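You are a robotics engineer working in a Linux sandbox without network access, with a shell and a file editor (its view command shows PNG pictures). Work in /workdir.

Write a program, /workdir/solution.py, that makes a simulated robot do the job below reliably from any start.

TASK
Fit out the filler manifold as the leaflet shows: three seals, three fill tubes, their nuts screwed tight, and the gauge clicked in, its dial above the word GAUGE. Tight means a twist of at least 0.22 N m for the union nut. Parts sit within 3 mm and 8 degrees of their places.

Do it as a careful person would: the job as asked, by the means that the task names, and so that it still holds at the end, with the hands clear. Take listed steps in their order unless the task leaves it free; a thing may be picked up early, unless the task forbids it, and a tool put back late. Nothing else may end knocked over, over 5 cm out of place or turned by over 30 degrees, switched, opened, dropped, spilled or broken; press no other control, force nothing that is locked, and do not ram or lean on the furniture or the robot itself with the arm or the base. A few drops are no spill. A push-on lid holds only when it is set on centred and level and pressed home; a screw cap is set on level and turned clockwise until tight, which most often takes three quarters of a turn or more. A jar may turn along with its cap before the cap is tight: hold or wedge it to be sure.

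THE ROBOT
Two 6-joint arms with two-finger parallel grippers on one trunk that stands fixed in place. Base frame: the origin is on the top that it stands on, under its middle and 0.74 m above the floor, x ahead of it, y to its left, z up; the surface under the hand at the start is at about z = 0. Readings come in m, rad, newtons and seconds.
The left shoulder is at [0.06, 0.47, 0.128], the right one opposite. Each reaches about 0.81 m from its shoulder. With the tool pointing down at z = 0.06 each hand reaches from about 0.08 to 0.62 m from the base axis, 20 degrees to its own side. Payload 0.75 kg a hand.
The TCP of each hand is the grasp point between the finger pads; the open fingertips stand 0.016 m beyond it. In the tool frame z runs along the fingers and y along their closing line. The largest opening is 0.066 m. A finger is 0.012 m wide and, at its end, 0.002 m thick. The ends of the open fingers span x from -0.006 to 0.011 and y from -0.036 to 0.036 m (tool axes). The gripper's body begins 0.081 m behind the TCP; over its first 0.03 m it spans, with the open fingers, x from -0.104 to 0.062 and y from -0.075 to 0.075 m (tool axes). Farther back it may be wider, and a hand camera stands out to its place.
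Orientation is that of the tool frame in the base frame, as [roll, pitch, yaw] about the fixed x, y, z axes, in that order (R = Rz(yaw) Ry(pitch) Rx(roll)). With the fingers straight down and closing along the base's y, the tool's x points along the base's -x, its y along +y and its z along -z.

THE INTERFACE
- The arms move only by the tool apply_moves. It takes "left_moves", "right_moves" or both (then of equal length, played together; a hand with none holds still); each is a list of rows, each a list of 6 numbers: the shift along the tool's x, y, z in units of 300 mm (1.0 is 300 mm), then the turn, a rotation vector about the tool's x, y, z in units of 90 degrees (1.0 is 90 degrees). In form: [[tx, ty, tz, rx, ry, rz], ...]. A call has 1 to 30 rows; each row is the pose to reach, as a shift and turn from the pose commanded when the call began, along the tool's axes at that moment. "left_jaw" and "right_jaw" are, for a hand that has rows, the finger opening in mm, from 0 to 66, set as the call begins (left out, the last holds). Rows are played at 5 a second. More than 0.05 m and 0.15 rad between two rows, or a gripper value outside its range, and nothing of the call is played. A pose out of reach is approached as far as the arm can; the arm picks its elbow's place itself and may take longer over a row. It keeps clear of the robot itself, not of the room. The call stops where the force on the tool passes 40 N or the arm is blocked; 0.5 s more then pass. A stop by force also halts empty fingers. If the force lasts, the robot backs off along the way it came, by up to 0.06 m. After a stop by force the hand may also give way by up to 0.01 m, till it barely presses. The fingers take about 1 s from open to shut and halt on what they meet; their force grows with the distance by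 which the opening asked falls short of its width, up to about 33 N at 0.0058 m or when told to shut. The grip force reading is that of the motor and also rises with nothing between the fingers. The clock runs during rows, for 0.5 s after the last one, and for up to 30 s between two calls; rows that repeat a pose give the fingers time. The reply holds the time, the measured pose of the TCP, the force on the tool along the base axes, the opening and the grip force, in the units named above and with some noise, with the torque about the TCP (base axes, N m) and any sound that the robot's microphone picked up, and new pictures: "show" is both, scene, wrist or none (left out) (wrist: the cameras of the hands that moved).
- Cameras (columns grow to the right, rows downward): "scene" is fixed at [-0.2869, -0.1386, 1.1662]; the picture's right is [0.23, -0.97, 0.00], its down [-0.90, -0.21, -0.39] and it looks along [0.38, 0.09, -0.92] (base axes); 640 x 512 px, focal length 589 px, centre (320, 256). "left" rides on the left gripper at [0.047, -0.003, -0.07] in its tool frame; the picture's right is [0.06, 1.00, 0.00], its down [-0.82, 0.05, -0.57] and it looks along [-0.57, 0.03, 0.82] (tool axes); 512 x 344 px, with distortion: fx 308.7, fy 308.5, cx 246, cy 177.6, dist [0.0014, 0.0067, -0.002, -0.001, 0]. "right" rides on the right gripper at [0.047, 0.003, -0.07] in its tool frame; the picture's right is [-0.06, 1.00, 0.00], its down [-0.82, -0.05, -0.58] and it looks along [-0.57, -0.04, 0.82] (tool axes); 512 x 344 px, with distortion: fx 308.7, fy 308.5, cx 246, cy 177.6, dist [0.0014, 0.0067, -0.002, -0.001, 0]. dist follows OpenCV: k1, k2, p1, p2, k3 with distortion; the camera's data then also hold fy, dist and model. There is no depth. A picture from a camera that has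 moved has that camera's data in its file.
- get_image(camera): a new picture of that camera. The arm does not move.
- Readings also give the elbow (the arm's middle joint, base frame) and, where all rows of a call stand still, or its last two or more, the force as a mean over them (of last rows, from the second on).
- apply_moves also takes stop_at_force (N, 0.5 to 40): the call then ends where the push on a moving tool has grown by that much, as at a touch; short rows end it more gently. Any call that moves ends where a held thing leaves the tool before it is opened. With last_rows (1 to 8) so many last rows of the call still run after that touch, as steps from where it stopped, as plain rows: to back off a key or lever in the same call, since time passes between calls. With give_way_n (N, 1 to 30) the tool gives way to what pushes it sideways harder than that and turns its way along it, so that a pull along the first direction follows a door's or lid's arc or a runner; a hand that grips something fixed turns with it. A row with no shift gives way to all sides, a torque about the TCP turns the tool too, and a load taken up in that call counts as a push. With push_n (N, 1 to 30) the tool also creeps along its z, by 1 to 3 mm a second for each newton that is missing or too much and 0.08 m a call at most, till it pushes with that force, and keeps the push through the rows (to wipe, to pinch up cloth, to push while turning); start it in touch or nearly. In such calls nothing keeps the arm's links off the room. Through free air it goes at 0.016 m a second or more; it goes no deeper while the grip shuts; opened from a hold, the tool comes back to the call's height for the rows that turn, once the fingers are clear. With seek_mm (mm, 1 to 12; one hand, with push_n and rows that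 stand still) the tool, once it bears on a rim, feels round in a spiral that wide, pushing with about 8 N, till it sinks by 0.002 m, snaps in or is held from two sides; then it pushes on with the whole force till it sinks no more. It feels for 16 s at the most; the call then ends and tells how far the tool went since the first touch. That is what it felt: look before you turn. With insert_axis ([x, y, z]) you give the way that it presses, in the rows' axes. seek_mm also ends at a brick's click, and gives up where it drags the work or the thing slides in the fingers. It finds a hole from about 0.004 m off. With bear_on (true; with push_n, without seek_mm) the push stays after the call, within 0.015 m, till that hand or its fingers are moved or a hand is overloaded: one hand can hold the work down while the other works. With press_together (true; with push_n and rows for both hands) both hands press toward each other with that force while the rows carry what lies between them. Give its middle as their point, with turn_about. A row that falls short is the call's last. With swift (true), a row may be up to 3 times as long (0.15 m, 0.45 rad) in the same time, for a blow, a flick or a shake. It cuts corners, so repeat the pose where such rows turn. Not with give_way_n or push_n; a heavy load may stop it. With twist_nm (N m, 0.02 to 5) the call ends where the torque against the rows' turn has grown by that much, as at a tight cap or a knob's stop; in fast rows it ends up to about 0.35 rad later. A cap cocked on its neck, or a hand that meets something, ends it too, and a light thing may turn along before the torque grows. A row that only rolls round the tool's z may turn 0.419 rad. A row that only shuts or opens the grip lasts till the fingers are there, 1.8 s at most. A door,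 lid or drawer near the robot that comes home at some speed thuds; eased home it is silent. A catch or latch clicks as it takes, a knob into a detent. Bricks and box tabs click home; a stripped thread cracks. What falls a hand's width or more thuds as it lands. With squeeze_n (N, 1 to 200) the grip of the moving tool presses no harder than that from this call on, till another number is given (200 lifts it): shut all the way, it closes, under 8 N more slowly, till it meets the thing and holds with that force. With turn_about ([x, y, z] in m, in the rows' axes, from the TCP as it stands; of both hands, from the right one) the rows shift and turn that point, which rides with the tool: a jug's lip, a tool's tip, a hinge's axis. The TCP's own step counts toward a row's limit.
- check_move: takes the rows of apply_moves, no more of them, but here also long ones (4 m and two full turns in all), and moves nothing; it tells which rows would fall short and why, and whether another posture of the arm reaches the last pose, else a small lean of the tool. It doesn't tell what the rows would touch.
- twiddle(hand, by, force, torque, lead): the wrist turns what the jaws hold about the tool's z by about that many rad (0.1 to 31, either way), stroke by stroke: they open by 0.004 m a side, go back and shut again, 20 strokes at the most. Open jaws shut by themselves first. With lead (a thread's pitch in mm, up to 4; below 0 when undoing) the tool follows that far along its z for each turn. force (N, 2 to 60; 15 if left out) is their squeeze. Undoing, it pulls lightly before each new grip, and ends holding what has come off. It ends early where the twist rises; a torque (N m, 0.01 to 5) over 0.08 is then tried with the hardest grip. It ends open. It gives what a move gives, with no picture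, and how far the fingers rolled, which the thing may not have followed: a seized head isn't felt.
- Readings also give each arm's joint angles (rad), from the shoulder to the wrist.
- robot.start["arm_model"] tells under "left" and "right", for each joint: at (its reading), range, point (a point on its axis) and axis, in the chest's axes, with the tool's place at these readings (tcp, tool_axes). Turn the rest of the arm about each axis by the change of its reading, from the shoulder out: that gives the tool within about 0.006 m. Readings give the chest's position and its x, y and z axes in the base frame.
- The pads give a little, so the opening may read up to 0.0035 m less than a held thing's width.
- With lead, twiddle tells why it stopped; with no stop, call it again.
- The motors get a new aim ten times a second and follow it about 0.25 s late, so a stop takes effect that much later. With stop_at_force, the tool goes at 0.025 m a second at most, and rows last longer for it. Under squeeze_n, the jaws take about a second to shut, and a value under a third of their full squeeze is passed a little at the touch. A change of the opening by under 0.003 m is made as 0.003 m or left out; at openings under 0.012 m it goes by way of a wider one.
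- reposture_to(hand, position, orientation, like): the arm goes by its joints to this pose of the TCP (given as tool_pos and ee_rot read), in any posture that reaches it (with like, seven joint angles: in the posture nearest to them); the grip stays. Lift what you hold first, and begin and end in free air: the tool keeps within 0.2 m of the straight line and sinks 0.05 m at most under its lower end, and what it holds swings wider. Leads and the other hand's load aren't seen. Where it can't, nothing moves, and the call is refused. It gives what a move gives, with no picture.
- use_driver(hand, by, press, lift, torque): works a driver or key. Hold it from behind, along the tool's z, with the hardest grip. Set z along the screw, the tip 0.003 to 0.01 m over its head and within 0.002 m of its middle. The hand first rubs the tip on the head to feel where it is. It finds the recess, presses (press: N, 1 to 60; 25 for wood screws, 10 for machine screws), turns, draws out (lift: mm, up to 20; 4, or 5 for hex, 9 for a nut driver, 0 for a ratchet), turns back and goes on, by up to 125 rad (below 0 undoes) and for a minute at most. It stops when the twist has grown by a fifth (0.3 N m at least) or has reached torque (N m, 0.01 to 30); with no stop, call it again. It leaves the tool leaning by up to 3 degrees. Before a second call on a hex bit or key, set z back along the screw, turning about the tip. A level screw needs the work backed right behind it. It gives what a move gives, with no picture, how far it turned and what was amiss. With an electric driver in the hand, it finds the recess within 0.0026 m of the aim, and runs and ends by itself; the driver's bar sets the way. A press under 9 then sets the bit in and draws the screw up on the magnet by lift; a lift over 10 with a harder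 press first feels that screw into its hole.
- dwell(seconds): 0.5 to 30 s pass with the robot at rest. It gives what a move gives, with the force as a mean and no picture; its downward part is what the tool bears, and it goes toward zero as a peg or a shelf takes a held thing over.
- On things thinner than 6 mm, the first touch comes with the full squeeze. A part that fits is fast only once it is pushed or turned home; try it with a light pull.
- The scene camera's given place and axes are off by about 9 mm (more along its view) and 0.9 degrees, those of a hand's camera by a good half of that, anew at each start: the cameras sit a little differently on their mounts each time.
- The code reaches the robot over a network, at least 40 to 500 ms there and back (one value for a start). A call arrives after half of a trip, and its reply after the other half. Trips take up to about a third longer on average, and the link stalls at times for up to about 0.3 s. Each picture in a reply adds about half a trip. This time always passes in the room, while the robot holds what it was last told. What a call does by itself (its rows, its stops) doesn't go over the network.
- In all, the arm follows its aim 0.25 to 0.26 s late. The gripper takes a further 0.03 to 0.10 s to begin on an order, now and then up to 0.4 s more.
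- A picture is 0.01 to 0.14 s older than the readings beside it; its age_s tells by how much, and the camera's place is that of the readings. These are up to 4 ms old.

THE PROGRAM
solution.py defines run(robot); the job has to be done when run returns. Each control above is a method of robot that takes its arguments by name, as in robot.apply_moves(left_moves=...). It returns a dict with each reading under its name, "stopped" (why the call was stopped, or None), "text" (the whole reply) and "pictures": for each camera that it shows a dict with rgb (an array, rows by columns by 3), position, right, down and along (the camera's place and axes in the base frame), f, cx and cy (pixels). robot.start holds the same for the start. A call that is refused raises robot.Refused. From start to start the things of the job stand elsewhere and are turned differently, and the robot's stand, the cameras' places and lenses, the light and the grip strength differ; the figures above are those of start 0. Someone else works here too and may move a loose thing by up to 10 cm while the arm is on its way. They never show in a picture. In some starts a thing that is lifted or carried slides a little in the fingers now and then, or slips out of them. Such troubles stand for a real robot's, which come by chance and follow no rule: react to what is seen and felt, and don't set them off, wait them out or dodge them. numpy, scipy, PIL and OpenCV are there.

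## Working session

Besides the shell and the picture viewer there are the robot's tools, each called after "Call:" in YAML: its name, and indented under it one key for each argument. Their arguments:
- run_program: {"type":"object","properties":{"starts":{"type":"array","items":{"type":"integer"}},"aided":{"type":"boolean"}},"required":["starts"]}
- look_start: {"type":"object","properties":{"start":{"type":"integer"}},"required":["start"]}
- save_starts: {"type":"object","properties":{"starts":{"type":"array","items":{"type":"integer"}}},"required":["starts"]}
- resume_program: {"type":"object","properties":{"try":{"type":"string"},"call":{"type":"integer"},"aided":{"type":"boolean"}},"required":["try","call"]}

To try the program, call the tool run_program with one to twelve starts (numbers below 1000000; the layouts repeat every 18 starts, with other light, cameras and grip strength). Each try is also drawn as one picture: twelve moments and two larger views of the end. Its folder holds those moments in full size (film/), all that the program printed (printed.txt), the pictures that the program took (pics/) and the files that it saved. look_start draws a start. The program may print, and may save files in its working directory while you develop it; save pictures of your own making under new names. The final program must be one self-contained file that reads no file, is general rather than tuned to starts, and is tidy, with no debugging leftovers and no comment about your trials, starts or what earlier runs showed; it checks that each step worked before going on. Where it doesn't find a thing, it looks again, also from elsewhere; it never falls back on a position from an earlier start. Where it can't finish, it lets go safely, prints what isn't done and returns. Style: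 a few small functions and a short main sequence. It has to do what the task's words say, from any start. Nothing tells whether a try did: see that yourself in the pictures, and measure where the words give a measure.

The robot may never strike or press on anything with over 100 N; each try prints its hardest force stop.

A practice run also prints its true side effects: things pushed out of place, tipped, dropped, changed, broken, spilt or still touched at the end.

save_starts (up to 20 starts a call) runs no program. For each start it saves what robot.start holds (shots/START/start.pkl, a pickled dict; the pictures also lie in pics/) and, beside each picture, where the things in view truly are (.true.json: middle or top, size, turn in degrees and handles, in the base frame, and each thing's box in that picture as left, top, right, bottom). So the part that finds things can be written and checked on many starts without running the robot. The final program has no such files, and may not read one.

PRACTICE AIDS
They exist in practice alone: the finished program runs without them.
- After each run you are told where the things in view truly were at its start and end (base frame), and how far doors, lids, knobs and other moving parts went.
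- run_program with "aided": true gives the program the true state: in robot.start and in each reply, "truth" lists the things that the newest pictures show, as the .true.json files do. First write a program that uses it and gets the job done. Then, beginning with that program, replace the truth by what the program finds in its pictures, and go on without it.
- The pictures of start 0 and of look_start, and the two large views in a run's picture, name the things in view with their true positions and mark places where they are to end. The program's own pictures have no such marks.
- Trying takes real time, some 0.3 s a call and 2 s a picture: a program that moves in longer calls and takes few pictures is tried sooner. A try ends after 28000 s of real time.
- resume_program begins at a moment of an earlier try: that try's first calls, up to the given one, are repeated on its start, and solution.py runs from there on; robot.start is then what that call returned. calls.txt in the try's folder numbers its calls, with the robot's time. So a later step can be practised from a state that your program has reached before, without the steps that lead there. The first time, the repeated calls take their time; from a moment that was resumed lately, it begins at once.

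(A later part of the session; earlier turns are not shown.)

```bash
cd /workdir; cat src/f_survey.py
```

```text
# ---------------------------------------------------------------- finding things

NEEDED = ((SEAL, 3), (TUBE, 3), (NUT, 3), (GAUGE, 1))


def find_fixture(model, views, known):
    """The pose of a fixture that agrees best with all the pictures together, or None."""
    views = [view.without(known) for view in views]
    guesses = np.array([T for view in views for T in search(view, model, 0.62, 12)])
    if not len(guesses):
        return None
    scores, fits = np.array([view.agreement(model.marks, guesses).mean(-1) for view in views]), []
    votes = (np.maximum(scores - 0.5, 0) ** 4).sum(0)
    for _ in range(min(6, len(guesses))):
        best = np.argmax(votes)
        votes[norm(guesses[:, :3, 3] - guesses[best, :3, 3]) < 0.012] *= 0.1
        good = [(views[i], model.edges) for i in np.argsort(-scores[:, best])[:6] if scores[i, best] > 0.55]
        T, share, covariance = fit_edges(good, guesses[best], [0.012, 0.012, MM, 1e-4, 1e-4, 0.04], (8, 4, 2.5), wide=True)
        score = max(view.agreement(model.marks, T).mean() for view, _ in good)
        note('fixture', model.name, len(good), share, score, to_twist(T) / MM, np.sqrt(np.diag(covariance))[:2] / MM)
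        if share > 0.7 and score > 0.6 and covariance[0, 0] + covariance[1, 1] < (3 * MM) ** 2:
            fits.append((share * score, T))
    return max(fits, key=lambda fit: fit[0])[1] if fits else None


def find_parts(model, view, fixtures, least):
    """Poses of the parts that this picture shows lying on the bench as the model does."""
    found, spread = [], np.array(model.spread) * [1, 1, 0.5, 0.1, 0.1, 1]
    for guess in search(view, model, 0.68, 6):
        if in_sight(view.camera[:3, 3], apply(guess, model.marks[2:4, :3]), fixtures).all():
            T, share = fit_part([view], model, guess, spread, (5, 3, 2.5), wide=len(model.yaws) > 1)
            if share > least and view.agreement(model.marks, T).mean() > 0.68:
                found.append(T)
    return found


def missing(station):
    return [model for model, needed in NEEDED if sum(part.model is model for part in station.parts) < needed]


def note_parts(station, view):
    """Adds the loose parts that a picture shows and that are not known yet; after a loss they may lie in any way."""
    view = view.without([solid for part in station.parts if part.seat for solid in part.solids()])
    fallen = [(model, lie) for model in missing(station) for lie in LIES[model.name] if station.lost is not None]
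    for model, lie in fallen or [(model, model) for model in (SEAL, NUT, GAUGE)]:
        for T in find_parts(lie, view, station.fixtures, 0.5 if fallen else 0.6):
            if distance(middle(model, T), [solid for part in station.parts for solid in part.solids()]) > 0.008:
                station.parts.append(Part(model, T, doubtful=bool(fallen)))


def views_round(station, place, count=3):
    """Close views of a place from sides as different as can be reached."""
    choices = [(arm, viewpoints(arm, station.solids(arm, other_arm=False), [place], (0.19, 0.25), FULL_TURN[::4], DEG * np.array([-10, 10, 30, 50]), 0.015))
               for arm in station.arms]
    arm, q = max(choices, key=lambda choice: len(choice[1]))
    eyes = (arm.tool(q) @ arm.eye)[:, :3, 3]
    clear = in_sight(place + 0.01 * Z, eyes, station.fixtures + ROBOT_SOLIDS[1:2])
    q, sides = q[clear], (eyes[clear] - place) / norm(eyes[clear] - place)[:, None]
    worth, views = -np.abs(sides[:, 2] - 0.8), []
    station.take_turn(arm)
    for _ in range(min(count, len(q))):
        best = np.argmax(worth)
        worth -= np.exp(-(norm(sides - sides[best]) / 0.6) ** 2)
        views.append(station.look(arm, q[best], jaw=OPEN))
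    return views


def best_lie(model, views, place):
    """The pose near a place that explains the views best, level or leaning, and how well it does."""
    fits = [(0, None)]
    for lie in LIES[model.name]:
        guesses = [T for view in views for T in search(view, lie, 0.5, 4) if norm(middle(model, T) - place) < 0.03]
        guesses.sort(key=lambda T: -sum(view.agreement(lie.marks, T).mean() for view in views))
        turned = [pose(middle(model, T) * [2, 2, 0]) @ flat_pose(0, 0, np.pi) @ T for T in guesses[:1] if len(lie.yaws) > 1]
        for guess, lean in itertools.product(guesses[:2] + turned, (0.01, 0.2)):
            T = fit_part(views, lie, guess, [4 * MM, 4 * MM, MM + 0.02 * lean, lean, lean, 2 * lie.spread[5]], (8, 5, 3))[0]
            shares = [fit_part([view], lie, T, [0.7 * MM] * 3 + [0.005] * 3, (3, 2.5), wide=False)[1] for view in views]
            agreed = np.mean([view.agreement(lie.marks, T).mean() for view in views])
            fits.append((0.75 * np.mean(shares) + 0.25 * agreed - 0.1 * lean, T))
            note('  lie', lie.rest[2, :3].round(1), lean, np.round(shares, 2), agreed, middle(model, T) / MM, T[:3, 2])
    return max(fits, key=lambda fit: fit[0])


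def examine(station, part):
    """Tells from several sides how a part lies; one that is not there is forgotten."""
    score, T = best_lie(part.model, views_round(station, part.middle()), part.middle())
    note('examined', part.model.name, score, None if T is None else (middle(part.model, T) / MM, T[:3, 2]), true_of(part))
    station.parts.remove(part)
    if score > 0.58 and distance(middle(part.model, T), [solid for other in station.parts for solid in other.solids()]) > 0:
        station.parts.append(Part(part.model, T))


def sweep(station, views, near=None, count=16):
    """Yields new views of the bench, each of what has been seen least so far."""
    cells = apply(station.manifold, grid(np.arange(-0.27, 0.33, 0.025), np.arange(-0.55, 0.5, 0.025), [0.01]))
    hiding = placed(station.manifold, MANIFOLD_SOLIDS) + ROBOT_SOLIDS[1:]
    cells = cells[distance(cells, hiding) > 0.005]
    worth = np.ones(len(cells)) if near is None else 0.03 + np.exp(-(norm((cells - near)[:, :2]) / 0.12) ** 2)

    def seen(view):
        close = view.shows(cells) & (norm(cells - view.camera[:3, 3]) < 0.52)
        close[close] = in_sight(view.camera[:3, 3], cells[close], hiding)
        return close

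    for _ in range(count):
        for view in views:
            worth[seen(view)] *= 0.3
        choices = []
        for arm in station.arms:
            targets = cells[RANDOM.choice(len(cells), 14, p=worth / worth.sum())]
            options = viewpoints(arm, station.solids(arm, other_arm=False), targets, (0.33, 0.42), FULL_TURN[::6], np.array([0, 25, 45]) * DEG)
            for q in RANDOM.permutation(options)[:40]:
                gain = worth @ seen(View(arm.pictures[0], arm.tool(q) @ arm.eye, finger_outlines(arm.eye, OPEN)))
                choices.append((gain / (1 + 0.12 * norm(q - arm.q)) * (1 if arm is station.busy else 0.75), arm, q))
        _, arm, q = max(choices, key=lambda choice: choice[0])
        station.take_turn(arm)
        views = [station.look(arm, q, jaw=OPEN)]
        yield views[0]


def find_fixtures(station, views):
    """Finds the leaflet, the rack and the stand, and from then on plans round them."""
    found, known = {}, placed(station.manifold, MANIFOLD_SOLIDS + [WALL])
    for view in sweep(station, list(views)):
        views.append(view)
        for model in (LEAFLET, RACK, STAND):
            if model.name not in found and search(view.without(known), model, 0.64, 1):
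                T = find_fixture(model, views[-14:], known)
                if T is not None:
                    found[model.name], known = T, known + placed(T, model.solids)
        note('survey', list(found))
        if len(found) == 3:
            station.fixtures, station.rack, station.stand = known, found[RACK.name], found[STAND.name]
            return
    raise Trouble('the leaflet, the tube rack or the gauge stand was not found')


def find_loose_parts(station, views=(), count=16):
    """Searches the bench until all loose parts are known, first where one was last lost."""
    for view in views:
        note_parts(station, view)
    more = sweep(station, views, station.lost, count)
    while True:
        for part in [part for part in station.parts if part.doubtful]:
            examine(station, part)
        if not missing(station) or (view := next(more, None)) is None:
            return
        note_parts(station, view)
        note('parts', [part.model.name for part in station.parts])


def survey(station):
    views = [View(picture, arm.tool(q) @ arm.eye, finger_outlines(arm.eye, OPEN))
             for arm in station.arms for picture, (q, _, _) in zip(arm.pictures, arm.sightings)]
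    find_fixtures(station, views)
    station.parts = [Part(TUBE, T, Seat(T @ SPINS, 0.045, 0.065, (RACK.edges, station.rack))) for T in station.rack @ pose(RACK_HOLES)]
    find_loose_parts(station, views)
```

```bash
cd /workdir; cat src/g_handle.py
```

```text
# ---------------------------------------------------------------- planning a carry

# How a part is held: grips (cost, tool pose in its frame), turns that leave it alike, its width and squeeze,
# the point that enters a seat first, and balls (mm) that cover it.
Hold = collections.namedtuple('Hold', 'grips spins width squeeze tip balls')
# Where a part goes: its poses there, how deep its tip goes in, how high the way in begins, and the fixture (edges, pose).
Seat = collections.namedtuple('Seat', 'poses depth over landmark')

PAD = MM * np.array([2.5, 0, 12])
FINGER_END = MM * np.array([(-6, 0, 16), (8.7, 0, 16)])
SPINS = pose(axes=rot(FULL_TURN[::2, None] * Z))
GAP = 0.016
HOVER = 0.04


def raised(T, height):
    return pose(height * Z) @ T


def low_grip(pitch, lowest, yaw=0, pad=PAD):
    """The tool's pose on an upright round part: pads on its axis, fingertips down to the given height."""
    axes = tool_axes(yaw * DEG, pitch * DEG)
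    return pose((lowest - ((FINGER_END - pad) @ axes[2]).min()) * Z - axes @ pad, axes)


def round_grips(pitches, lowest, extra_cost=0):
    return [(abs(pitch) / 60 + extra_cost, low_grip(pitch, lowest)) for pitch in pitches]


GAUGE_TIP = MM * np.array([54, 0, 12])
ON_ITS_PLUG = pose(axes=rot(Y * np.pi / 2)) @ pose(-GAUGE_TIP)
GAUGE_BALLS = [(0, 0, 12, 27), (32, 0, 12, 10), (48, 0, 12, 6)]

PITCHES = (0, 12, -12, 24, -24, 34, -34, -46)
# A nut that lies on its side or upside down is taken round its middle, from any direction.
NUT_GRIPS = [*round_grips(PITCHES, 4 * MM), *round_grips(PITCHES, 11 * MM, 0.3),
             *[(1.2 + abs(pitch) / 300, pose(0.012 * Z, tool_axes(0, pitch * DEG)) @ pose(-PAD))
               for pitch in (46, 57, 68, 90, 125, 135, 143, 180, -90, -125, -135, -143)]]
# The gauge is taken by its rim, from its back or from its dial, or by its faces.
RIM_GRIPS = [(abs(pitch - 20) / 150 + abs(skew) / 80 + back / 600, side @ low_grip(pitch, 3.5 * MM, skew + back + 180 * (pitch < 0), PAD - 7 * MM * Z))
             for pitch in (17, 24, 11, 30, 36, 0, -20, -30, -38, -46) for skew in (0, 18, -18, 36, -36) for back in (0, 180)
             for side in (pose(), pose(0.024 * Z, rot(np.pi * X)))]
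FACE_GRIPS = [(abs(pitch + 38) / 60, inv(ON_ITS_PLUG) @ pose(0.054 * Z, tool_axes(yaw * DEG, pitch * DEG)) @ pose(-PAD + 7 * MM * Z))
              for pitch in (-38, -30, -46) for yaw in (90, -90)]

SEAL_HOLD = Hold(round_grips(PITCHES, 3 * MM) + round_grips((46, 57), 3 * MM, 1),
                 np.vstack([SPINS, pose(0.01 * Z, rot(np.pi * X)) @ SPINS]), 0.024, 6, 0 * Z, [(0, 0, 5, 12)])
SEAL_ON_PORT_HOLD = SEAL_HOLD._replace(grips=round_grips(PITCHES, 4.5 * MM))
NUT_HOLD = Hold(NUT_GRIPS, SPINS, 0.04, 20, 0.02 * Z, [(0, 0, 15, 20)])
TUBE_HOLD = Hold([(abs(pitch - 64) / 60, low_grip(pitch, 0.1425)) for pitch in (64, 57, 71, 78)], SPINS, 0.012, 200, 0 * Z,
                 [(0, 0, z, 7) for z in range(5, 140, 15)])
GAUGE_BY_RIM = Hold(RIM_GRIPS, pose()[None], 0.05, 200, GAUGE_TIP, GAUGE_BALLS)
GAUGE_BY_FACES = Hold(FACE_GRIPS, pose()[None], 0.024, 200, GAUGE_TIP, GAUGE_BALLS)


def from_above(tools):
    return tools[..., 2, 2] < -0.15


def merit(station, arm, tools, top, width, but):
    """How good each tool pose is for going straight up to a height and down: free of things and within reach."""
    tips = np.vstack([FINGER_END + way * width / 2 * Y for way in (1, -1)])
    worst = np.where(from_above(tools) & (apply(tools, tips)[..., 2].min(-1) > -2.5 * MM), 0, -np.inf)
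    table, *solids = station.solids(arm, but, other_arm=False)
    for height in (0, top, top / 2):
        if np.isinf(worst).all():
            break
        q = arm.joints(raised(tools, height))
        body = (apply(raised(tools, height), HAND_BALLS[:, :3])[..., 2] - HAND_BALLS[:, 3]).min(-1)
        score = 2 * np.minimum(arm.slack(q) - 0.25, 0) + 1.5 * np.minimum(q[:, 2] - 0.95, 0) - 2 * np.abs(tools[:, 2, 1])
        ok = (arm.slack(q) > 0.02) & np.isfinite(worst)
        room = np.minimum(arm.clearance(q[ok], solids + placed(pose(-0.015 * Z), [table]), width, NO_BALLS), body[ok])
        score[ok] += np.where(room > 0.003, 60 * np.minimum(room - 0.015, 0), -np.inf)
        worst = np.where(ok, np.minimum(worst, score), -np.inf)
    for T in station.mishaps:
        worst -= 0.5 * np.exp(-(norm(turn_of(inv(T) @ tools)) / 0.4) ** 2) * (norm(tools[:, :2, 3] - T[:2, 3]) < 0.03)
    return worst


def rise_of(part):
    return max(part.seat.over if part.seat else 0, HOVER)


def carries(station, part, hold, sources, seat):
    """For each arm and grip, the merits of taking the part at each source pose to each pose of the seat."""
    width = min(hold.width + GAP, OPEN)
    for arm, (cost, grip) in itertools.product(station.arms, hold.grips):
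        first = merit(station, arm, sources @ grip, rise_of(part), width, part)
        if np.isfinite(first.max()):
            second = merit(station, arm, seat.poses @ grip, max(seat.over, HOVER), width, part)
            way = norm(arm.joints(sources @ grip)[:, None] - arm.joints(seat.poses @ grip))
            yield arm, grip, first[:, None] + second - cost - 0.04 * way


def plan_carry(station, parts, hold, seat):
    """The best choice of part, arm, grip and pose in the seat; the part's frame is spun to suit the grip."""
    best, plan = -np.inf, None
    for part in parts:
        for arm, grip, merits in carries(station, part, hold, part.pose @ hold.spins, seat):
            i, j = np.unravel_index(np.argmax(merits), merits.shape)
            if merits[i, j] > best:
                best, plan = merits[i, j], (part, arm, grip, part.pose @ hold.spins[i], seat.poses[j])
    if plan is None:
        return None
    part, arm, grip, part.pose, goal = plan
    note('plan', part.model.name, best, arm.name, 'pitch', np.arcsin((part.pose @ grip)[2, 0]) / DEG, arm.joints(part.pose @ grip), arm.joints(goal @ grip))
    return part, arm, grip, goal


def good_sources(station, part, hold, poses, seat):
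    """Those of the poses, which lie alike, from which the part could best be taken to the seat."""
    grips = [(cost, grip) for cost, grip in hold.grips if (poses[0] @ grip)[2, 2] < -0.6 and from_above(seat.poses[0] @ grip)]
    plain = hold._replace(grips=sorted(grips, key=lambda grip: grip[0])[:8])
    merits = np.max([np.full(len(poses), -np.inf)] + [merits.max(1) for _, _, merits in carries(station, part, plain, poses, seat)], 0)
    best = np.argsort(-merits)[:40]
    return poses[best[merits[best] > merits[best[0]] - 0.4]]


def halfway_seats(station, part, hold, seat):
    """For each way of lying, free places on the bench from which the part could be taken to the seat."""
    for lie in LIES[part.model.name]:
        poses = station.manifold @ flat_pose(*RANDOM.uniform([-0.16, -0.42, -np.pi], [0.18, 0.3, np.pi], (900, 3)).T) @ lie.rest
        balls = MM * np.array(hold.balls)
        gaps = distance(apply(poses, balls[:, :3]), station.solids(station.left, part, False)[1:]) - balls[:, 3]
        poses = good_sources(station, part, hold, poses[gaps.min(1) > 0.02 + hold.width / 2], seat)
        if len(poses):
            yield Seat((poses[:, None] @ hold.spins[::3]).reshape(-1, 4, 4), 0, HOVER, None)


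# ---------------------------------------------------------------- carrying

HOPS = np.vstack([0 * X, 0 * X, circle((0, 0, 0), 2.2, 5)[[0, 2, 4, 1, 3]]])


def look_again(station, part, hold, view):
    """Corrects a part's place from a close view, and gives how far it was off; a part that is gone is forgotten."""
    lie = lie_of(part.model, part.pose)
    spread = np.minimum(lie.spread, [3 * MM, 3 * MM, (1.2 if part.model is GAUGE else 0.3) * MM, 0.01, 0.01, 1] if part.seat else 1)
    T, share = fit_part([view], lie, part.pose, np.minimum(spread, [1, 1, 1, 0.003, 0.003, 1]))
    for looser in (spread, spread * [2.5, 2.5, 1, 1, 1, 1]):
        if share < 0.75:
            other, better = fit_part([view], lie, part.pose, looser)
            T, share = (other, better) if better > share + 0.14 else (T, share)
    plain = lie is part.model and not part.seat
    note('again', part.model.name, share, view.agreement(lie.marks, T).mean() if plain else 1, to_twist(inv(part.pose) @ T) / MM)
    if share < (0.5 if plain else 0.35) or plain and view.agreement(lie.marks, T).mean() < 0.45:
        station.parts.remove(part)
        station.lost = part.middle()
        note_parts(station, view)
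        raise Trouble(f'the {part.model.name} is not where it was')
    moved, part.pose = norm(middle(lie, T) - part.middle()), T
    return moved


def holds(arm, hold):
    return -0.006 < arm.width - hold.width < 0.004


def drift(station, views, seat):
    """How far from its known place the hand camera sees the seat."""
    if seat.landmark is None:
        return 0 * X
    edges, T = seat.landmark
    mouth = inv(T) @ pose(seat.poses[0, :3, 3] + seat.depth * Z)
    others = [solid for part in station.parts if norm(part.pose[:3, 3] - T[:3, 3]) > 5 * MM for solid in part.solids()]
    seen, share, covariance = fit_edges([(view.without(others), edges) for view in views], T, [0.8 * MM, 0.8 * MM, 0.15 * MM] + [0.003] * 3, (4, 3, 2.5), mouth)
    shift = (seen @ mouth - T @ mouth)[:3, 3]
    note('drift', share, shift / MM, np.sqrt(np.diag(covariance))[:3] / MM)
    return shift * (share > 0.55 and norm(shift) < 2 * MM)


def sink(arm, put, tip, until, pushes, step=3.5 * MM):
    """Lowers the held part in short steps, with the next push at each stall; says whether it got down to that height above its place."""
    stalls = 0
    while stalls < len(pushes) and (height := arm.miss(put, tip)[2]) > until:
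        arm.nudge(raised(put, height - step), tip, push=pushes[stalls])
        stalls = stalls + 1 if arm.miss(put, tip)[2] > height - step / 4 else 0
        note('  sink', arm.miss(put, tip) / MM, arm.reply[arm.name + '_ft_force'])
    return stalls < len(pushes)


class Carry:
    """One arm's hold on one part; held is the part's pose in the tool's frame."""

    def __init__(self, station, arm, part, hold):
        self.station, self.arm, self.part, self.hold = station, arm, part, hold
        self.opening, self.held = min(hold.width + GAP, OPEN), None

    def take(self, grip):
        station, arm, part = self.station, self.arm, self.part
        station.take_turn(arm)
        for _ in range(3):
            view = station.look(arm, arm.joints(raised(part.pose @ grip, HOVER)), jaw=self.opening)
            if look_again(station, part, self.hold, view) < 0.006:
                break
        note_parts(station, view)
        if np.isinf(merit(station, arm, part.pose @ grip[None], rise_of(part), self.opening, part)[0]):
            raise Trouble(f'something is in the way of the {part.model.name}')
        arm.glide(raised(part.pose @ grip, 0.02), rest=2, show='wrist')
        look_again(station, part, self.hold, arm.view())
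        arm.glide(raised(part.pose @ grip, 0.006))
        arm.settle(part.pose @ grip, PAD, 0.8 * MM, 5)
        arm.hold(8, jaw=0, squeeze_n=self.hold.squeeze)
        note('shut', arm.width, arm.miss(part.pose @ grip, PAD) / MM)
        if not holds(arm, self.hold):
            arm.hold(6, jaw=self.opening)
            raise Trouble(f'the fingers missed the {part.model.name}')
        # The pads centre and square the part; only what lies in their plane stays as it was.
        off = to_twist(pose(-PAD) @ inv(arm.tool()) @ part.pose @ grip @ pose(PAD)) * [1, 0, 1, 0, 1, 0]
        self.held = pose(PAD) @ from_twist(off) @ pose(-PAD) @ inv(grip)
        self.bear()
        station.parts.remove(part)

    def lift(self, height):
        """Straight up: clear of where the part was, and on to the height at which it travels if the arm can."""
        arm, start = self.arm, self.arm.tool()
        path = arm.line(start, raised(start, max(height - self.part.pose[2, 3], rise_of(self.part))), 0.012)
        needed = arm.tool(path)[:, 2, 3] < start[2, 3] + rise_of(self.part) + 0.006
        free = (arm.slack(path) > 0.02) & (arm.clearance(path, self.station.solids(arm)) > 0.005)
        arm.follow(path[np.logical_and.accumulate(needed | free)], show='wrist')
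        before = self.held
        self.measure(lie_of(self.part.model, self.part.pose).edges)
        if not self.slid(before, 3 * MM, 4 * DEG):
            self.held = before

    def slid(self, before, shift, turn):
        slide = to_twist(pose(-PAD) @ self.held @ inv(before) @ pose(PAD))
        return norm(slide[:3]) > shift or norm(slide[3:]) > turn

    def measure(self, edges):
        """Finds the part's pose in the tool's frame from the newest picture, lower down too if it is not seen where it was."""
        arm, model, held, view, best = self.arm, self.part.model, self.held, self.arm.view(), 0.33
        if not holds(arm, self.hold):
            raise Trouble(f'the {model.name} slipped out')
        shares = []
        for slide, sunk, enough in ((0.6, 0, 1), (1, 0, 0.85), (2, 0.005, 0.85), (2, 0.016, 0.5), (2, 0.028, 0.5)):
            if best < enough:
                start, spread = raised(arm.tool() @ held, -sunk), [3 * MM * slide, 0.7 * MM, 3 * MM * slide, 0.012, 0.05 * slide, 0.012]
                T, share, _ = fit_edges([(view, edges)], start, spread, (8, 4, 2.5), inv(held) @ pose(PAD), wide=slide >= 1)
                shares.append(round(float(share), 2))
                if share > best + 0.07 and norm(middle(model, T) - middle(model, start)) < 0.011:
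                    self.held, best = inv(arm.tool()) @ T, share
        note('in hand', shares, to_twist(pose(-PAD) @ self.held @ inv(held) @ pose(PAD)) / MM, 'w', arm.width, 'TRUE', true_in_hand(arm, self.part, self.held), keep(arm, self.part, held))
        self.bear()
        return view.without(placed(arm.tool() @ self.held, model.solids))

    def bear(self):
        balls = MM * np.array(self.hold.balls)
        self.arm.load = np.c_[apply(self.held, balls[:, :3]), balls[:, 3]]

    def sight_tip(self, over):
        """Measures a held tube beside its seat, where its far end shows against the bare bench."""
        station, arm = self.station, self.arm
        tools = pose(np.vstack([circle((0, 0, 0), radius, 12) for radius in (50, 70, 90, 120)])) @ over
        eyes, tips = (tools @ arm.eye)[:, None, :3, 3], (tools @ self.held)[:, None, :3, 3]
        behind = tips + (tips - eyes) * tips[..., 2:] / (eyes - tips)[..., 2:] * np.linspace(0, 1, 12)[:, None]
        q, solids = arm.joints(tools), station.solids(arm)
        bare = np.minimum(distance(behind, solids[1:]).min(1), 0.03)
        good = (arm.slack(q) > 0.03) & (arm.clearance(q, solids) > 0.012)
        station.look(arm, q[np.argmax(np.where(good, 100 * bare - norm(q - arm.joints(over)), -np.inf))])
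        return self.measure(whole_tube_edges)

    def aim(self, seat, goal):
        """Brings the part over the seat and measures both, anew if it has slid; gives the tool's pose at which it would be home."""
        station, arm, long = self.station, self.arm, self.hold is TUBE_HOLD and seat.depth > 0
        for _ in range(3):
            views = [self.sight_tip(raised(goal @ inv(self.held), seat.over))] if long else []
            before = self.held
            station.look(arm, arm.joints(raised(goal @ inv(self.held), seat.over)))
            views.append(self.measure(lie_of(self.part.model, goal).edges))
            if long and not self.slid(before, MM, DEG):
                self.held = before
                break
            if not long and not self.slid(before, 2 * MM, 2.5 * DEG):
                break
        return pose(drift(station, views, seat)) @ goal @ inv(self.held)

    def set_in(self, seat, goal):
        """Lowers the part into the seat, trying round about where it lands on the rim; gives the tool's pose at home."""
        arm = self.arm
        for hop in HOPS:
            put = pose(hop) @ self.aim(seat, goal)
            tip = apply(self.held, self.hold.tip[None])[0]
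            arm.glide(raised(put, seat.depth + 8 * MM))
            arm.settle(raised(put, seat.depth + 3.5 * MM), tip, 0.6 * MM, 6)
            if not seat.depth:
                arm.nudge(raised(put, -2 * MM), tip, push=2)
                return put
            if sink(arm, put, tip, seat.depth - 8 * MM, (0, 0.3, 1)):
                break
            note('landed on the rim', hop / MM)
            arm.glide(raised(arm.tool(), 0.012))
        else:
            raise Trouble(f'the {self.part.model.name} did not go in')
        for height in np.arange(seat.depth - 0.02, 0.005, -0.02):
            arm.glide(raised(put, height), step=0.005, push=0)
            note('  down', arm.miss(put, tip) / MM, arm.reply[arm.name + '_ft_force'])
            if not sink(arm, put, tip, height + 0.006, (1, 2, 4)):
                break
        else:
            sink(arm, put, tip, 0.006, (0, 1, 2, 4))
            sink(arm, put, tip, -1 * MM, (0.5, 1.5))
        note('down', arm.miss(put, tip) / MM)
        if arm.miss(put, tip)[2] > 0.007:
            raise Trouble(f'the {self.part.model.name} stuck on its way in')
        return put

    def let_go(self):
        self.station.parts.append(self.part)
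        self.arm.load = NO_BALLS
        self.arm.relax()
        self.arm.hold(5, jaw=min(self.hold.width + GAP * 0.75, OPEN))
        self.arm.glide(raised(self.arm.tool(), HOVER - 0.005), rest=2, show='wrist')

    def give_up(self, seat, goal):
        """Returns the part to where it was taken; one that has slipped out is expected in the seat that it was over."""
        station, arm, part = self.station, self.arm, self.part
        arm.hold(4, show='wrist')
        arm.view()
        now = arm.tool() @ self.held
        station.lost = middle(part.model, now)
        if holds(arm, self.hold):
            station.mishaps.append(arm.tool())
            height = max(part.pose[2, 3] + rise_of(part), goal[2, 3] + seat.over)
            arm.glide(raised(arm.tool(), max(height - now[2, 3], 0)), step=0.006)
            self.set_in(part.seat or Seat(part.pose[None], 0, HOVER, None), part.pose)
            return self.let_go()
        if seat.landmark and norm(station.lost[:2] - middle(part.model, goal)[:2]) < 0.025:
            part.pose, part.seat = goal, seat
        if part.seat and norm((station.lost - part.middle())[:2]) < 0.025:
            station.parts.append(part)


def carry(station, parts, hold, seat, finish=None):
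    """Takes one of the parts to the seat, and gives it and the arm, which ends just above it; what has latched stays in."""
    plan = plan_carry(station, parts, hold, seat)
    if plan is None:
        for part in parts:
            part.doubtful = part.seat is None
        raise Trouble(f'no arm can carry the {parts[0].model.name}')
    part, arm, grip, goal = plan
    job = Carry(station, arm, part, hold)
    job.take(grip)
    arm.heard = ''
    try:
        job.lift(goal[2, 3] + seat.over)
        put = job.set_in(seat, goal)
        if finish:
            finish(arm, put)
    except Trouble as trouble:
        note('carry trouble', trouble, arm.width)
        if not (finish and arm.clicked()):
            job.give_up(seat, goal)
            raise
    part.pose, part.seat = goal, seat if seat.landmark else None
    job.let_go()
    return part, arm


def bring(station, parts, hold, seat, finish=None):
    """Carries a part to the seat, by way of a free place on the bench where no grip serves for the whole way."""
    if plan_carry(station, parts, hold, seat) is None:
        for halfway in halfway_seats(station, parts[0], hold, seat):
            if plan_carry(station, parts, hold, halfway):
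                parts = [carry(station, parts, hold, halfway)[0]]
                break
    return carry(station, parts, hold, seat, finish)
```

```bash
cd /workdir; cat src/h_job.py; cat dev/full.py
```

```text
# ---------------------------------------------------------------- the job

# The union nut's thread is three turns long; the torque that counts as tight allows for the friction in its reading.
THREAD = 6 * np.pi
TIGHT = 0.42
NUT_OPENING = 0.054


def spare(station, model, place):
    """The part of a kind that is at the place already, or else all that are not fitted yet; lost ones are searched for."""
    def known():
        return [part for part in station.parts if part.model is model and not part.fitted]

    find_loose_parts(station, count=4 if known() else 16)
    if not known():
        raise Trouble(f'no {model.name} was found')
    place = apply(station.manifold, place[None])[0]
    return [part for part in known() if part.seat and norm((part.middle() - place)[:2]) < 0.02] or known()


def port_seat(station, port, height, depth, over):
    return Seat(station.manifold @ pose(port + height * Z) @ SPINS, depth, over, (manifold_edges, station.manifold))


def seal_is_seated(station, arm, seal):
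    """Measures the seal on its port from two sides."""
    views, goal = [arm.view()], seal.pose
    options = viewpoints(arm, station.solids(arm), [goal[:3, 3]], [0.14], FULL_TURN[::3], np.array([-15, 0, 15, 30]) * DEG, 0.015)
    across = np.abs(arm.tool(options)[:, :3, 1] @ arm.tool()[:3, 1])
    if len(options):
        views.append(station.look(arm, options[np.argmin(3 * across + norm(options - arm.q))]))
    for view in views:
        view.camera = pose(-drift(station, [view], seal.seat)) @ view.camera
    seal.pose, share, _ = fit_edges([(view, seal_top_edges) for view in views], goal, [3 * MM] * 3 + [0.15, 0.15, 1e-4], (10, 6, 4, 2.5), pose(5 * MM * Z))
    off = to_twist(pose(-5 * MM * Z) @ inv(goal) @ seal.pose @ pose(5 * MM * Z))
    note('seated?', share, off / MM, true_of(seal))
    return share > 0.5 and norm(off[:2]) < 2.2 * MM and off[2] < 1.7 * MM and norm(off[3:5]) < 6.5 * DEG


def fit_seal(station, port):
    seat = port_seat(station, port, -2 * MM, 0, 0.022)
    seals = spare(station, SEAL, port)
    seal, arm = bring(station, seals, SEAL_ON_PORT_HOLD if seals[0].seat else SEAL_HOLD, seat)
    seal.fitted = seal_is_seated(station, arm, seal)
    if not seal.fitted:
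        seal.pose = pose(seal.pose[:3, 3])
        raise Trouble('the seal did not sit in its recess')


def fit_tube(station, port):
    seat = port_seat(station, port, -0.1265, 0.1345, 0.147)._replace(landmark=(seal_top_edges, station.manifold @ pose(port - 2 * MM * Z)))
    tube, arm = bring(station, spare(station, TUBE, port), TUBE_HOLD, seat)
    T, share = fit_part([arm.view()], TUBE, tube.pose, [2 * MM] * 3 + [1e-4] * 3)
    note('tube home?', share, to_twist(inv(tube.pose) @ T) / MM, true_of(tube))
    tube.fitted = share > 0.45 and T[2, 3] - tube.pose[2, 3] < 1.5 * MM
    if not tube.fitted:
        raise Trouble('the tube is not down on its seal')


def fit_nut(station, port):
    nut, arm = bring(station, spare(station, NUT, port), NUT_HOLD, port_seat(station, port, -1 * MM, 0.02, 0.055))
    nut.fitted = True


def twist(arm, by):
    """Rolls the wrist clockwise, seen from above; gives the torque that it then holds."""
    rows = int(abs(by) / 0.38) + 1
    arm.send(arm.aim + np.outer(np.r_[np.arange(1, rows + 1) / rows, 1], [0, 0, 0, 0, 0, -arm.side * by]))
    return abs(arm.reply[arm.name + '_wrist_torque'][2])


def stroke(arm, grip, squeeze, stride, most, limit):
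    """Grips the nut and turns it in strides, up to an angle or a torque; gives both, with open jaws."""
    arm.settle(grip, PAD * Z, 0.8 * MM, 5)
    arm.hold(7, jaw=0, squeeze_n=squeeze)
    if not holds(arm, NUT_HOLD):
        raise Trouble('the fingers missed the nut')
    arm.nudge(raised(arm.tool(), -MM), PAD * Z, push=2)
    first, torque, log = arm.q[5], 0, []
    for _ in range(count := int(most / stride) + 1):
        torque = twist(arm, most / count / (1 if torque < 0.2 else 2))
        log.append((torque, round(float(norm(arm.miss(grip, PAD * Z)[:2])) / MM, 1)))
        if torque >= limit:
            break
    arm.send(np.r_[arm.aim[:5], arm.q[5]][None])
    arm.hold(4, jaw=NUT_OPENING)
    note('stroke', abs(arm.q[5] - first), log)
    return abs(arm.q[5] - first), torque


def free_roll(station, arm, nut):
    """The longest clockwise roll round the nut that is free: how good it is, its first grip and its angle."""
    tools = nut.pose @ SPINS @ low_grip(0, 4 * MM, pad=PAD * [0.3, 0, 1])
    rolls, merits = arm.side * arm.joints(tools)[:, 5], merit(station, arm, tools, HOVER, NUT_OPENING, nut)
    runs = itertools.groupby(np.argsort(-rolls), lambda i: np.isfinite(merits[i]) and abs(rolls[i]) < 2.7)
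    run = max((list(run) for free, run in runs if free), key=len, default=[0])
    return np.median(merits[run]) + len(run) / 10, tools[run[0]], rolls[run[0]] - rolls[run[-1]]


def tighten_nut(station, port):
    """Runs the nut down most of its thread with a light grip, then on in small steps with a firm one until it is tight."""
    nut = min((part for part in station.parts if part.model is NUT), key=lambda part: norm(part.pose[:3, 3] - apply(station.manifold, port[None])))
    arm = max(station.arms, key=lambda arm: free_roll(station, arm, nut)[0])
    _, grip, roll = free_roll(station, arm, nut)
    note('roll', arm.name, roll)
    if roll < 1:
        raise Trouble('no hand has room to turn the nut')
    station.take_turn(arm)
    view = station.look(arm, arm.joints(raised(grip, HOVER)), jaw=NUT_OPENING)
    grip = pose(drift(station, [view], nut.seat)) @ grip
    arm.glide(raised(grip, 0.008))
    torque = 0
    for _ in range(int(1.5 * THREAD / roll) + 4):
        free = 0.93 * THREAD - nut.turned
        firm = free < 0.3 or torque >= 0.2
        manner = (200, 0.08, min(roll, 2.6), TIGHT) if firm else (18, 1.3, min(roll, free), 0.2)
        turn, torque = stroke(arm, raised(grip, -6 * MM * min(nut.turned / THREAD, 1)), *manner)
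        nut.turned += turn
        if firm and torque >= TIGHT:
            break
        for _ in range(2):
            twist(arm, -turn / 2)
    else:
        raise Trouble('the nut did not get tight')
    note('tight', nut.turned / 2 / np.pi, torque)
    if nut.turned < 0.75 * THREAD:
        raise Trouble('the nut jammed before it was down')
    arm.glide(raised(arm.tool(), HOVER + 0.01))


def click_in(arm, put):
    """Presses the plug home, harder each time; without a sound of the catch, a light pull has to show that it holds."""
    for force in (8, 13, 18, 23, 28):
        if not arm.clicked():
            arm.nudge(raised(put, arm.miss(put, PAD)[2]), PAD, push=force, rest=3)
            note('press', force, arm.miss(put, PAD) / MM, arm.reply[arm.name + '_ft_force'])
    if not arm.clicked():
        arm.relax()
        low = arm.tool()
        for _ in range(2):
            arm.nudge(raised(arm.tool(), 2.5 * MM), PAD, push=0)
        if arm.miss(low, PAD)[2] > 2 * MM or arm.miss(put, PAD)[2] > 3 * MM:
            raise Trouble('the gauge did not click in')


def socket_seat(station):
    return Seat((station.manifold @ pose(SOCKET - 0.0135 * Z) @ ON_ITS_PLUG)[None], 0.0135, HOVER, (manifold_edges, station.manifold))


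def stand_seat(station, gauge):
    """Looks at the stand from close by; gives the gauge's poses in it from which it can be taken on to the socket."""
    for view in views_round(station, station.stand[:3, 3] + 0.025 * Z, 1):
        T, share, _ = fit_edges([(view, STAND.edges)], station.stand, [3 * MM, 3 * MM, MM, 1e-3, 1e-3, 0.05], wide=True)
        note('stand', share, to_twist(inv(station.stand) @ T) / MM)
        station.stand = T if share > 0.5 else station.stand
    poses = station.stand @ pose(16.5 * MM * Z) @ SPINS @ ON_ITS_PLUG
    return Seat(good_sources(station, gauge, GAUGE_BY_FACES, poses, socket_seat(station)), 0.015, HOVER, (STAND.edges, station.stand))


def fit_gauge(station):
    """Clicks the gauge in with its dial to the front; where the arm can, it first stands it up to take it from above."""
    gauge, socket = spare(station, GAUGE, SOCKET)[0], socket_seat(station)
    hold = GAUGE_BY_RIM if abs(gauge.pose[2, 2]) > 0.7 else GAUGE_BY_FACES
    direct = plan_carry(station, [gauge], hold, socket)
    if hold is GAUGE_BY_RIM or not direct:
        stand = stand_seat(station, gauge)
        if len(stand.poses) and (not direct or plan_carry(station, [gauge], hold, stand)):
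            bring(station, [gauge], hold, stand)
            hold = GAUGE_BY_FACES
            checkpoint(station, 'stood')
    bring(station, [gauge], hold, socket, click_in)
    gauge.fitted = True


def check_gauge(station):
    goal = socket_seat(station).poses[0]
    T, share = fit_part(views_round(station, goal[:3, 3], 2), GAUGE, goal, [2 * MM] * 3 + [0.003, 0.003, 0.1])
    off = to_twist(inv(goal) @ T)
    note('gauge check', share, off / MM, true_of(Part(GAUGE, goal)))
    if share < 0.4 or norm(off[:3]) > 3 * MM or norm(off[3:]) > 8 * DEG:
        raise Trouble('the gauge is not seen in its place')


def back_off(station):
    """Frees the busy hand and lifts it clear."""
    arm = station.busy
    station.mishaps.append(arm.tool())
    arm.load = NO_BALLS
    with contextlib.suppress(Trouble):
        arm.hold(5, jaw=min(arm.width + GAP / 2, OPEN))
        arm.glide(raised(arm.tool(), 0.03 * (arm.tool()[2, 3] < 0.3)))


def attempt(station, step, *details):
    for tries_left in range(7, -1, -1):
        try:
            return step(station, *details)
        except Trouble as trouble:
            note('TROUBLE', step.__name__, trouble)
            back_off(station)
            if not tries_left:
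                raise


def get_ready(station):
    for arm in station.arms:
        calibrate(station, arm)
    survey(station)


STEPS = [('finding the manifold and the parts', get_ready),
         *[(f'the seal of head {k + 1}', fit_seal, PORTS[k]) for k in (0, 2, 1)],
         *[(f'the tube of head {k + 1}', fit_tube, PORTS[k]) for k in (2, 1, 0)],
         *[(f'{what} the nut of head {k + 1}', step, PORTS[k]) for k in (0, 2, 1) for what, step in (('setting', fit_nut), ('tightening', tighten_nut))],
         ('the gauge', fit_gauge), ('checking the gauge', check_gauge)]


@harness
def run(robot):
    station, first = Station(robot), 0
    if RESUME:
        station, first = restore(robot, RESUME[0]), RESUME[1]
    for k, (name, step, *details) in list(enumerate(STEPS))[first:]:
        note('=====', name)
        try:
            attempt(station, step, *details)
        except Trouble as trouble:
            print('Not done:', name, trouble)
            break
        checkpoint(station, 's%d' % (k + 1))
    for arm in station.arms:
        station.take_turn(arm)
```

```bash
cd /workdir; grep -h -B4 'TROUBLE.*missed' runs/038_start{91,93,97}/notes.txt | grep -E 'shut|plan|again' | cut -c1-110 | head -60; echo; grep -h 'shut' runs/038_*/notes.txt | awk '{print substr($3,1,6)}' | sort | uniq -c | sort -k2 | tr '\n' ';'
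```

```text
[145] again seal 0.9111 1 [ 0.082 -0.759  0.216 -0.     0.     0.   ]
[146] again seal 0.8 1 [ 0.019 -0.265  0.277  0.     0.    -0.   ]
[149] shut 0.0294 [ 0.758  0.867 -4.275]
[155] again seal 0.9565 1 [ 0.213  0.02   0.214 -0.     0.    -0.   ]
[156] again seal 0.9778 1 [-0.256 -0.311  0.286 -0.     0.    -0.   ]
[161] shut 0.0 [-0.295 -0.439  6.664]
[202] again seal 0.9184 1 [-0.071 -0.067  0.259 -0.     0.001  0.   ]
[203] again seal 0.8367 1 [ 0.323 -0.054  0.318 -0.     0.001  0.   ]
[207] shut 0.0294 [ 0.421  0.59  -2.13 ]
[248] again seal 0.7959 1 [0.169 0.805 0.313 0.001 0.001 0.   ]
[249] again seal 0.7551 1 [ 0.093 -0.103  0.398  0.     0.001 -0.   ]
[252] shut 0.0294 [-0.121  0.951 -4.805]
[332] again seal 0.8367 1 [-0.006 -0.341  0.359 -0.     0.001  0.   ]
[333] again seal 0.7551 1 [ 0.53   0.142  0.385 -0.     0.001  0.   ]
[336] shut 0.0301 [ 0.237 -0.62  -1.821]
[377] again seal 0.8776 1 [ 0.169 -0.068  0.221 -0.     0.001  0.   ]
[378] again seal 0.7551 1 [-0.085 -0.094  0.269 -0.     0.001  0.   ]
[381] shut 0.0294 [ 0.361  0.301 -3.355]
[386] again seal 0.7551 1 [ 0.677 -0.31   0.23   0.    -0.    -0.   ]
[387] again seal 0.7551 1 [ 0.474  0.269  0.296  0.    -0.    -0.   ]
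[390] shut 0.0301 [ 0.161 -0.021 -4.746]
[395] again seal 0.8163 1 [ 1.247  0.857  0.096  0.     0.    -0.   ]
[396] again seal 0.7755 1 [ 0.466 -0.263  0.081  0.     0.     0.   ]
[399] shut 0.0301 [-0.086  0.176 -3.406]
[423] again seal 0.62 1 [ 0.082  0.445  0.029 -0.     0.    -0.   ]
[424] again seal 0.56 1 [ 0.078 -0.155  0.167 -0.     0.001 -0.   ]
[431] shut 0.0291 [-0.071 -0.706 -3.339]
[435] again seal 0.44 1 [ 0.103  0.485  0.076 -0.001  0.    -0.   ]
[436] again seal 0.4 1 [ 0.158 -0.253  0.139 -0.001  0.001 -0.   ]
[439] shut 0.0298 [-2.172  0.026 -4.594]
[444] again seal 0.7111 1 [-0.862 -0.682 -0.001  0.    -0.    -0.   ]
[445] again seal 0.6222 1 [-0.378  0.04   0.17  -0.     0.    -0.   ]
[452] shut 0.0042 [5.947 2.625 4.623]
[495] again seal 0.7959 1 [ 1.36   0.596 -0.002 -0.    -0.     0.   ]
[496] again seal 0.7551 1 [-0.356  0.07   0.149 -0.     0.     0.   ]
[499] shut 0.0294 [ 0.048  0.144 -1.623]
[554] again seal 0.8571 1 [ 1.061 -0.203  0.045  0.     0.    -0.   ]
[555] again seal 0.8163 1 [ 0.057 -0.086  0.146  0.     0.001 -0.   ]
[558] shut 0.0294 [-0.025  0.552 -1.704]
[565] again seal 0.9388 1 [-0.185  0.109  0.219 -0.     0.001 -0.   ]
[566] again seal 0.9184 1 [0.136 0.186 0.27  0.001 0.001 0.   ]
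[569] shut 0.0301 [-0.602 -1.241 -0.788]
[67] again seal 0.7347 1 [ 0.508 -0.048  0.199 -0.     0.001  0.   ]
[68] again seal 0.6531 1 [-0.125 -0.238  0.246 -0.     0.001  0.   ]
[71] shut 0.03 [ 0.013 -0.188 -3.473]
[183] again seal 0.8367 1 [-0.181  0.16   0.147  0.     0.001  0.   ]
[184] again seal 0.6939 1 [-0.09  -0.09   0.196  0.     0.001 -0.   ]
[187] shut 0.0295 [ 0.383 -0.403 -3.494]
[304] again seal 0.7959 1 [ 0.081 -0.472  0.135 -0.     0.     0.   ]
[305] again seal 0.6939 1 [-0.08  -0.089  0.191 -0.     0.001 -0.   ]
[308] shut 0.0295 [ 0.234  0.257 -3.806]
[381] again seal 0.7959 1 [0.54  0.294 0.221 0.    0.001 0.   ]
[382] again seal 0.6735 1 [-0.09   0.012  0.322  0.001  0.001 -0.   ]
[385] shut 0.03 [-1.505 -0.181 -2.326]
[429] again seal 0.9184 1 [ 0.215 -0.482  0.244  0.     0.001  0.   ]
[430] again seal 0.8367 1 [ 0.017  0.075  0.317 -0.     0.001 -0.   ]
[433] shut 0.03 [ 0.441  0.148 -2.041]
[312] again seal 0.7755 1 [ 0.416  0.075 -0.094 -0.     0.    -0.   ]
[313] again seal 0.6939 1 [-0.162 -0.092 -0.161 -0.     0.     0.   ]
[316] shut 0.0295 [ 0.248 -0.205 -3.801]

      1 0.0;      1 0.0042;      2 0.0227;      6 0.0228;     45 0.0229;     50 0.023;      9 0.0231;     36 0.0232;      9 0.0233;     44 0.0234;     24 0.0235;     37 0.0236;      2 0.0237;     10 0.0238;      1 0.0246;      1 0.025;      1 0.026;      1 0.0261;      1 0.0272;      1 0.0273;      1 0.0287;      2 0.0291;      1 0.0292;      8 0.0294;      9 0.0295;      3 0.0296;      1 0.0298;      9 0.03;      4 0.0301;
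```

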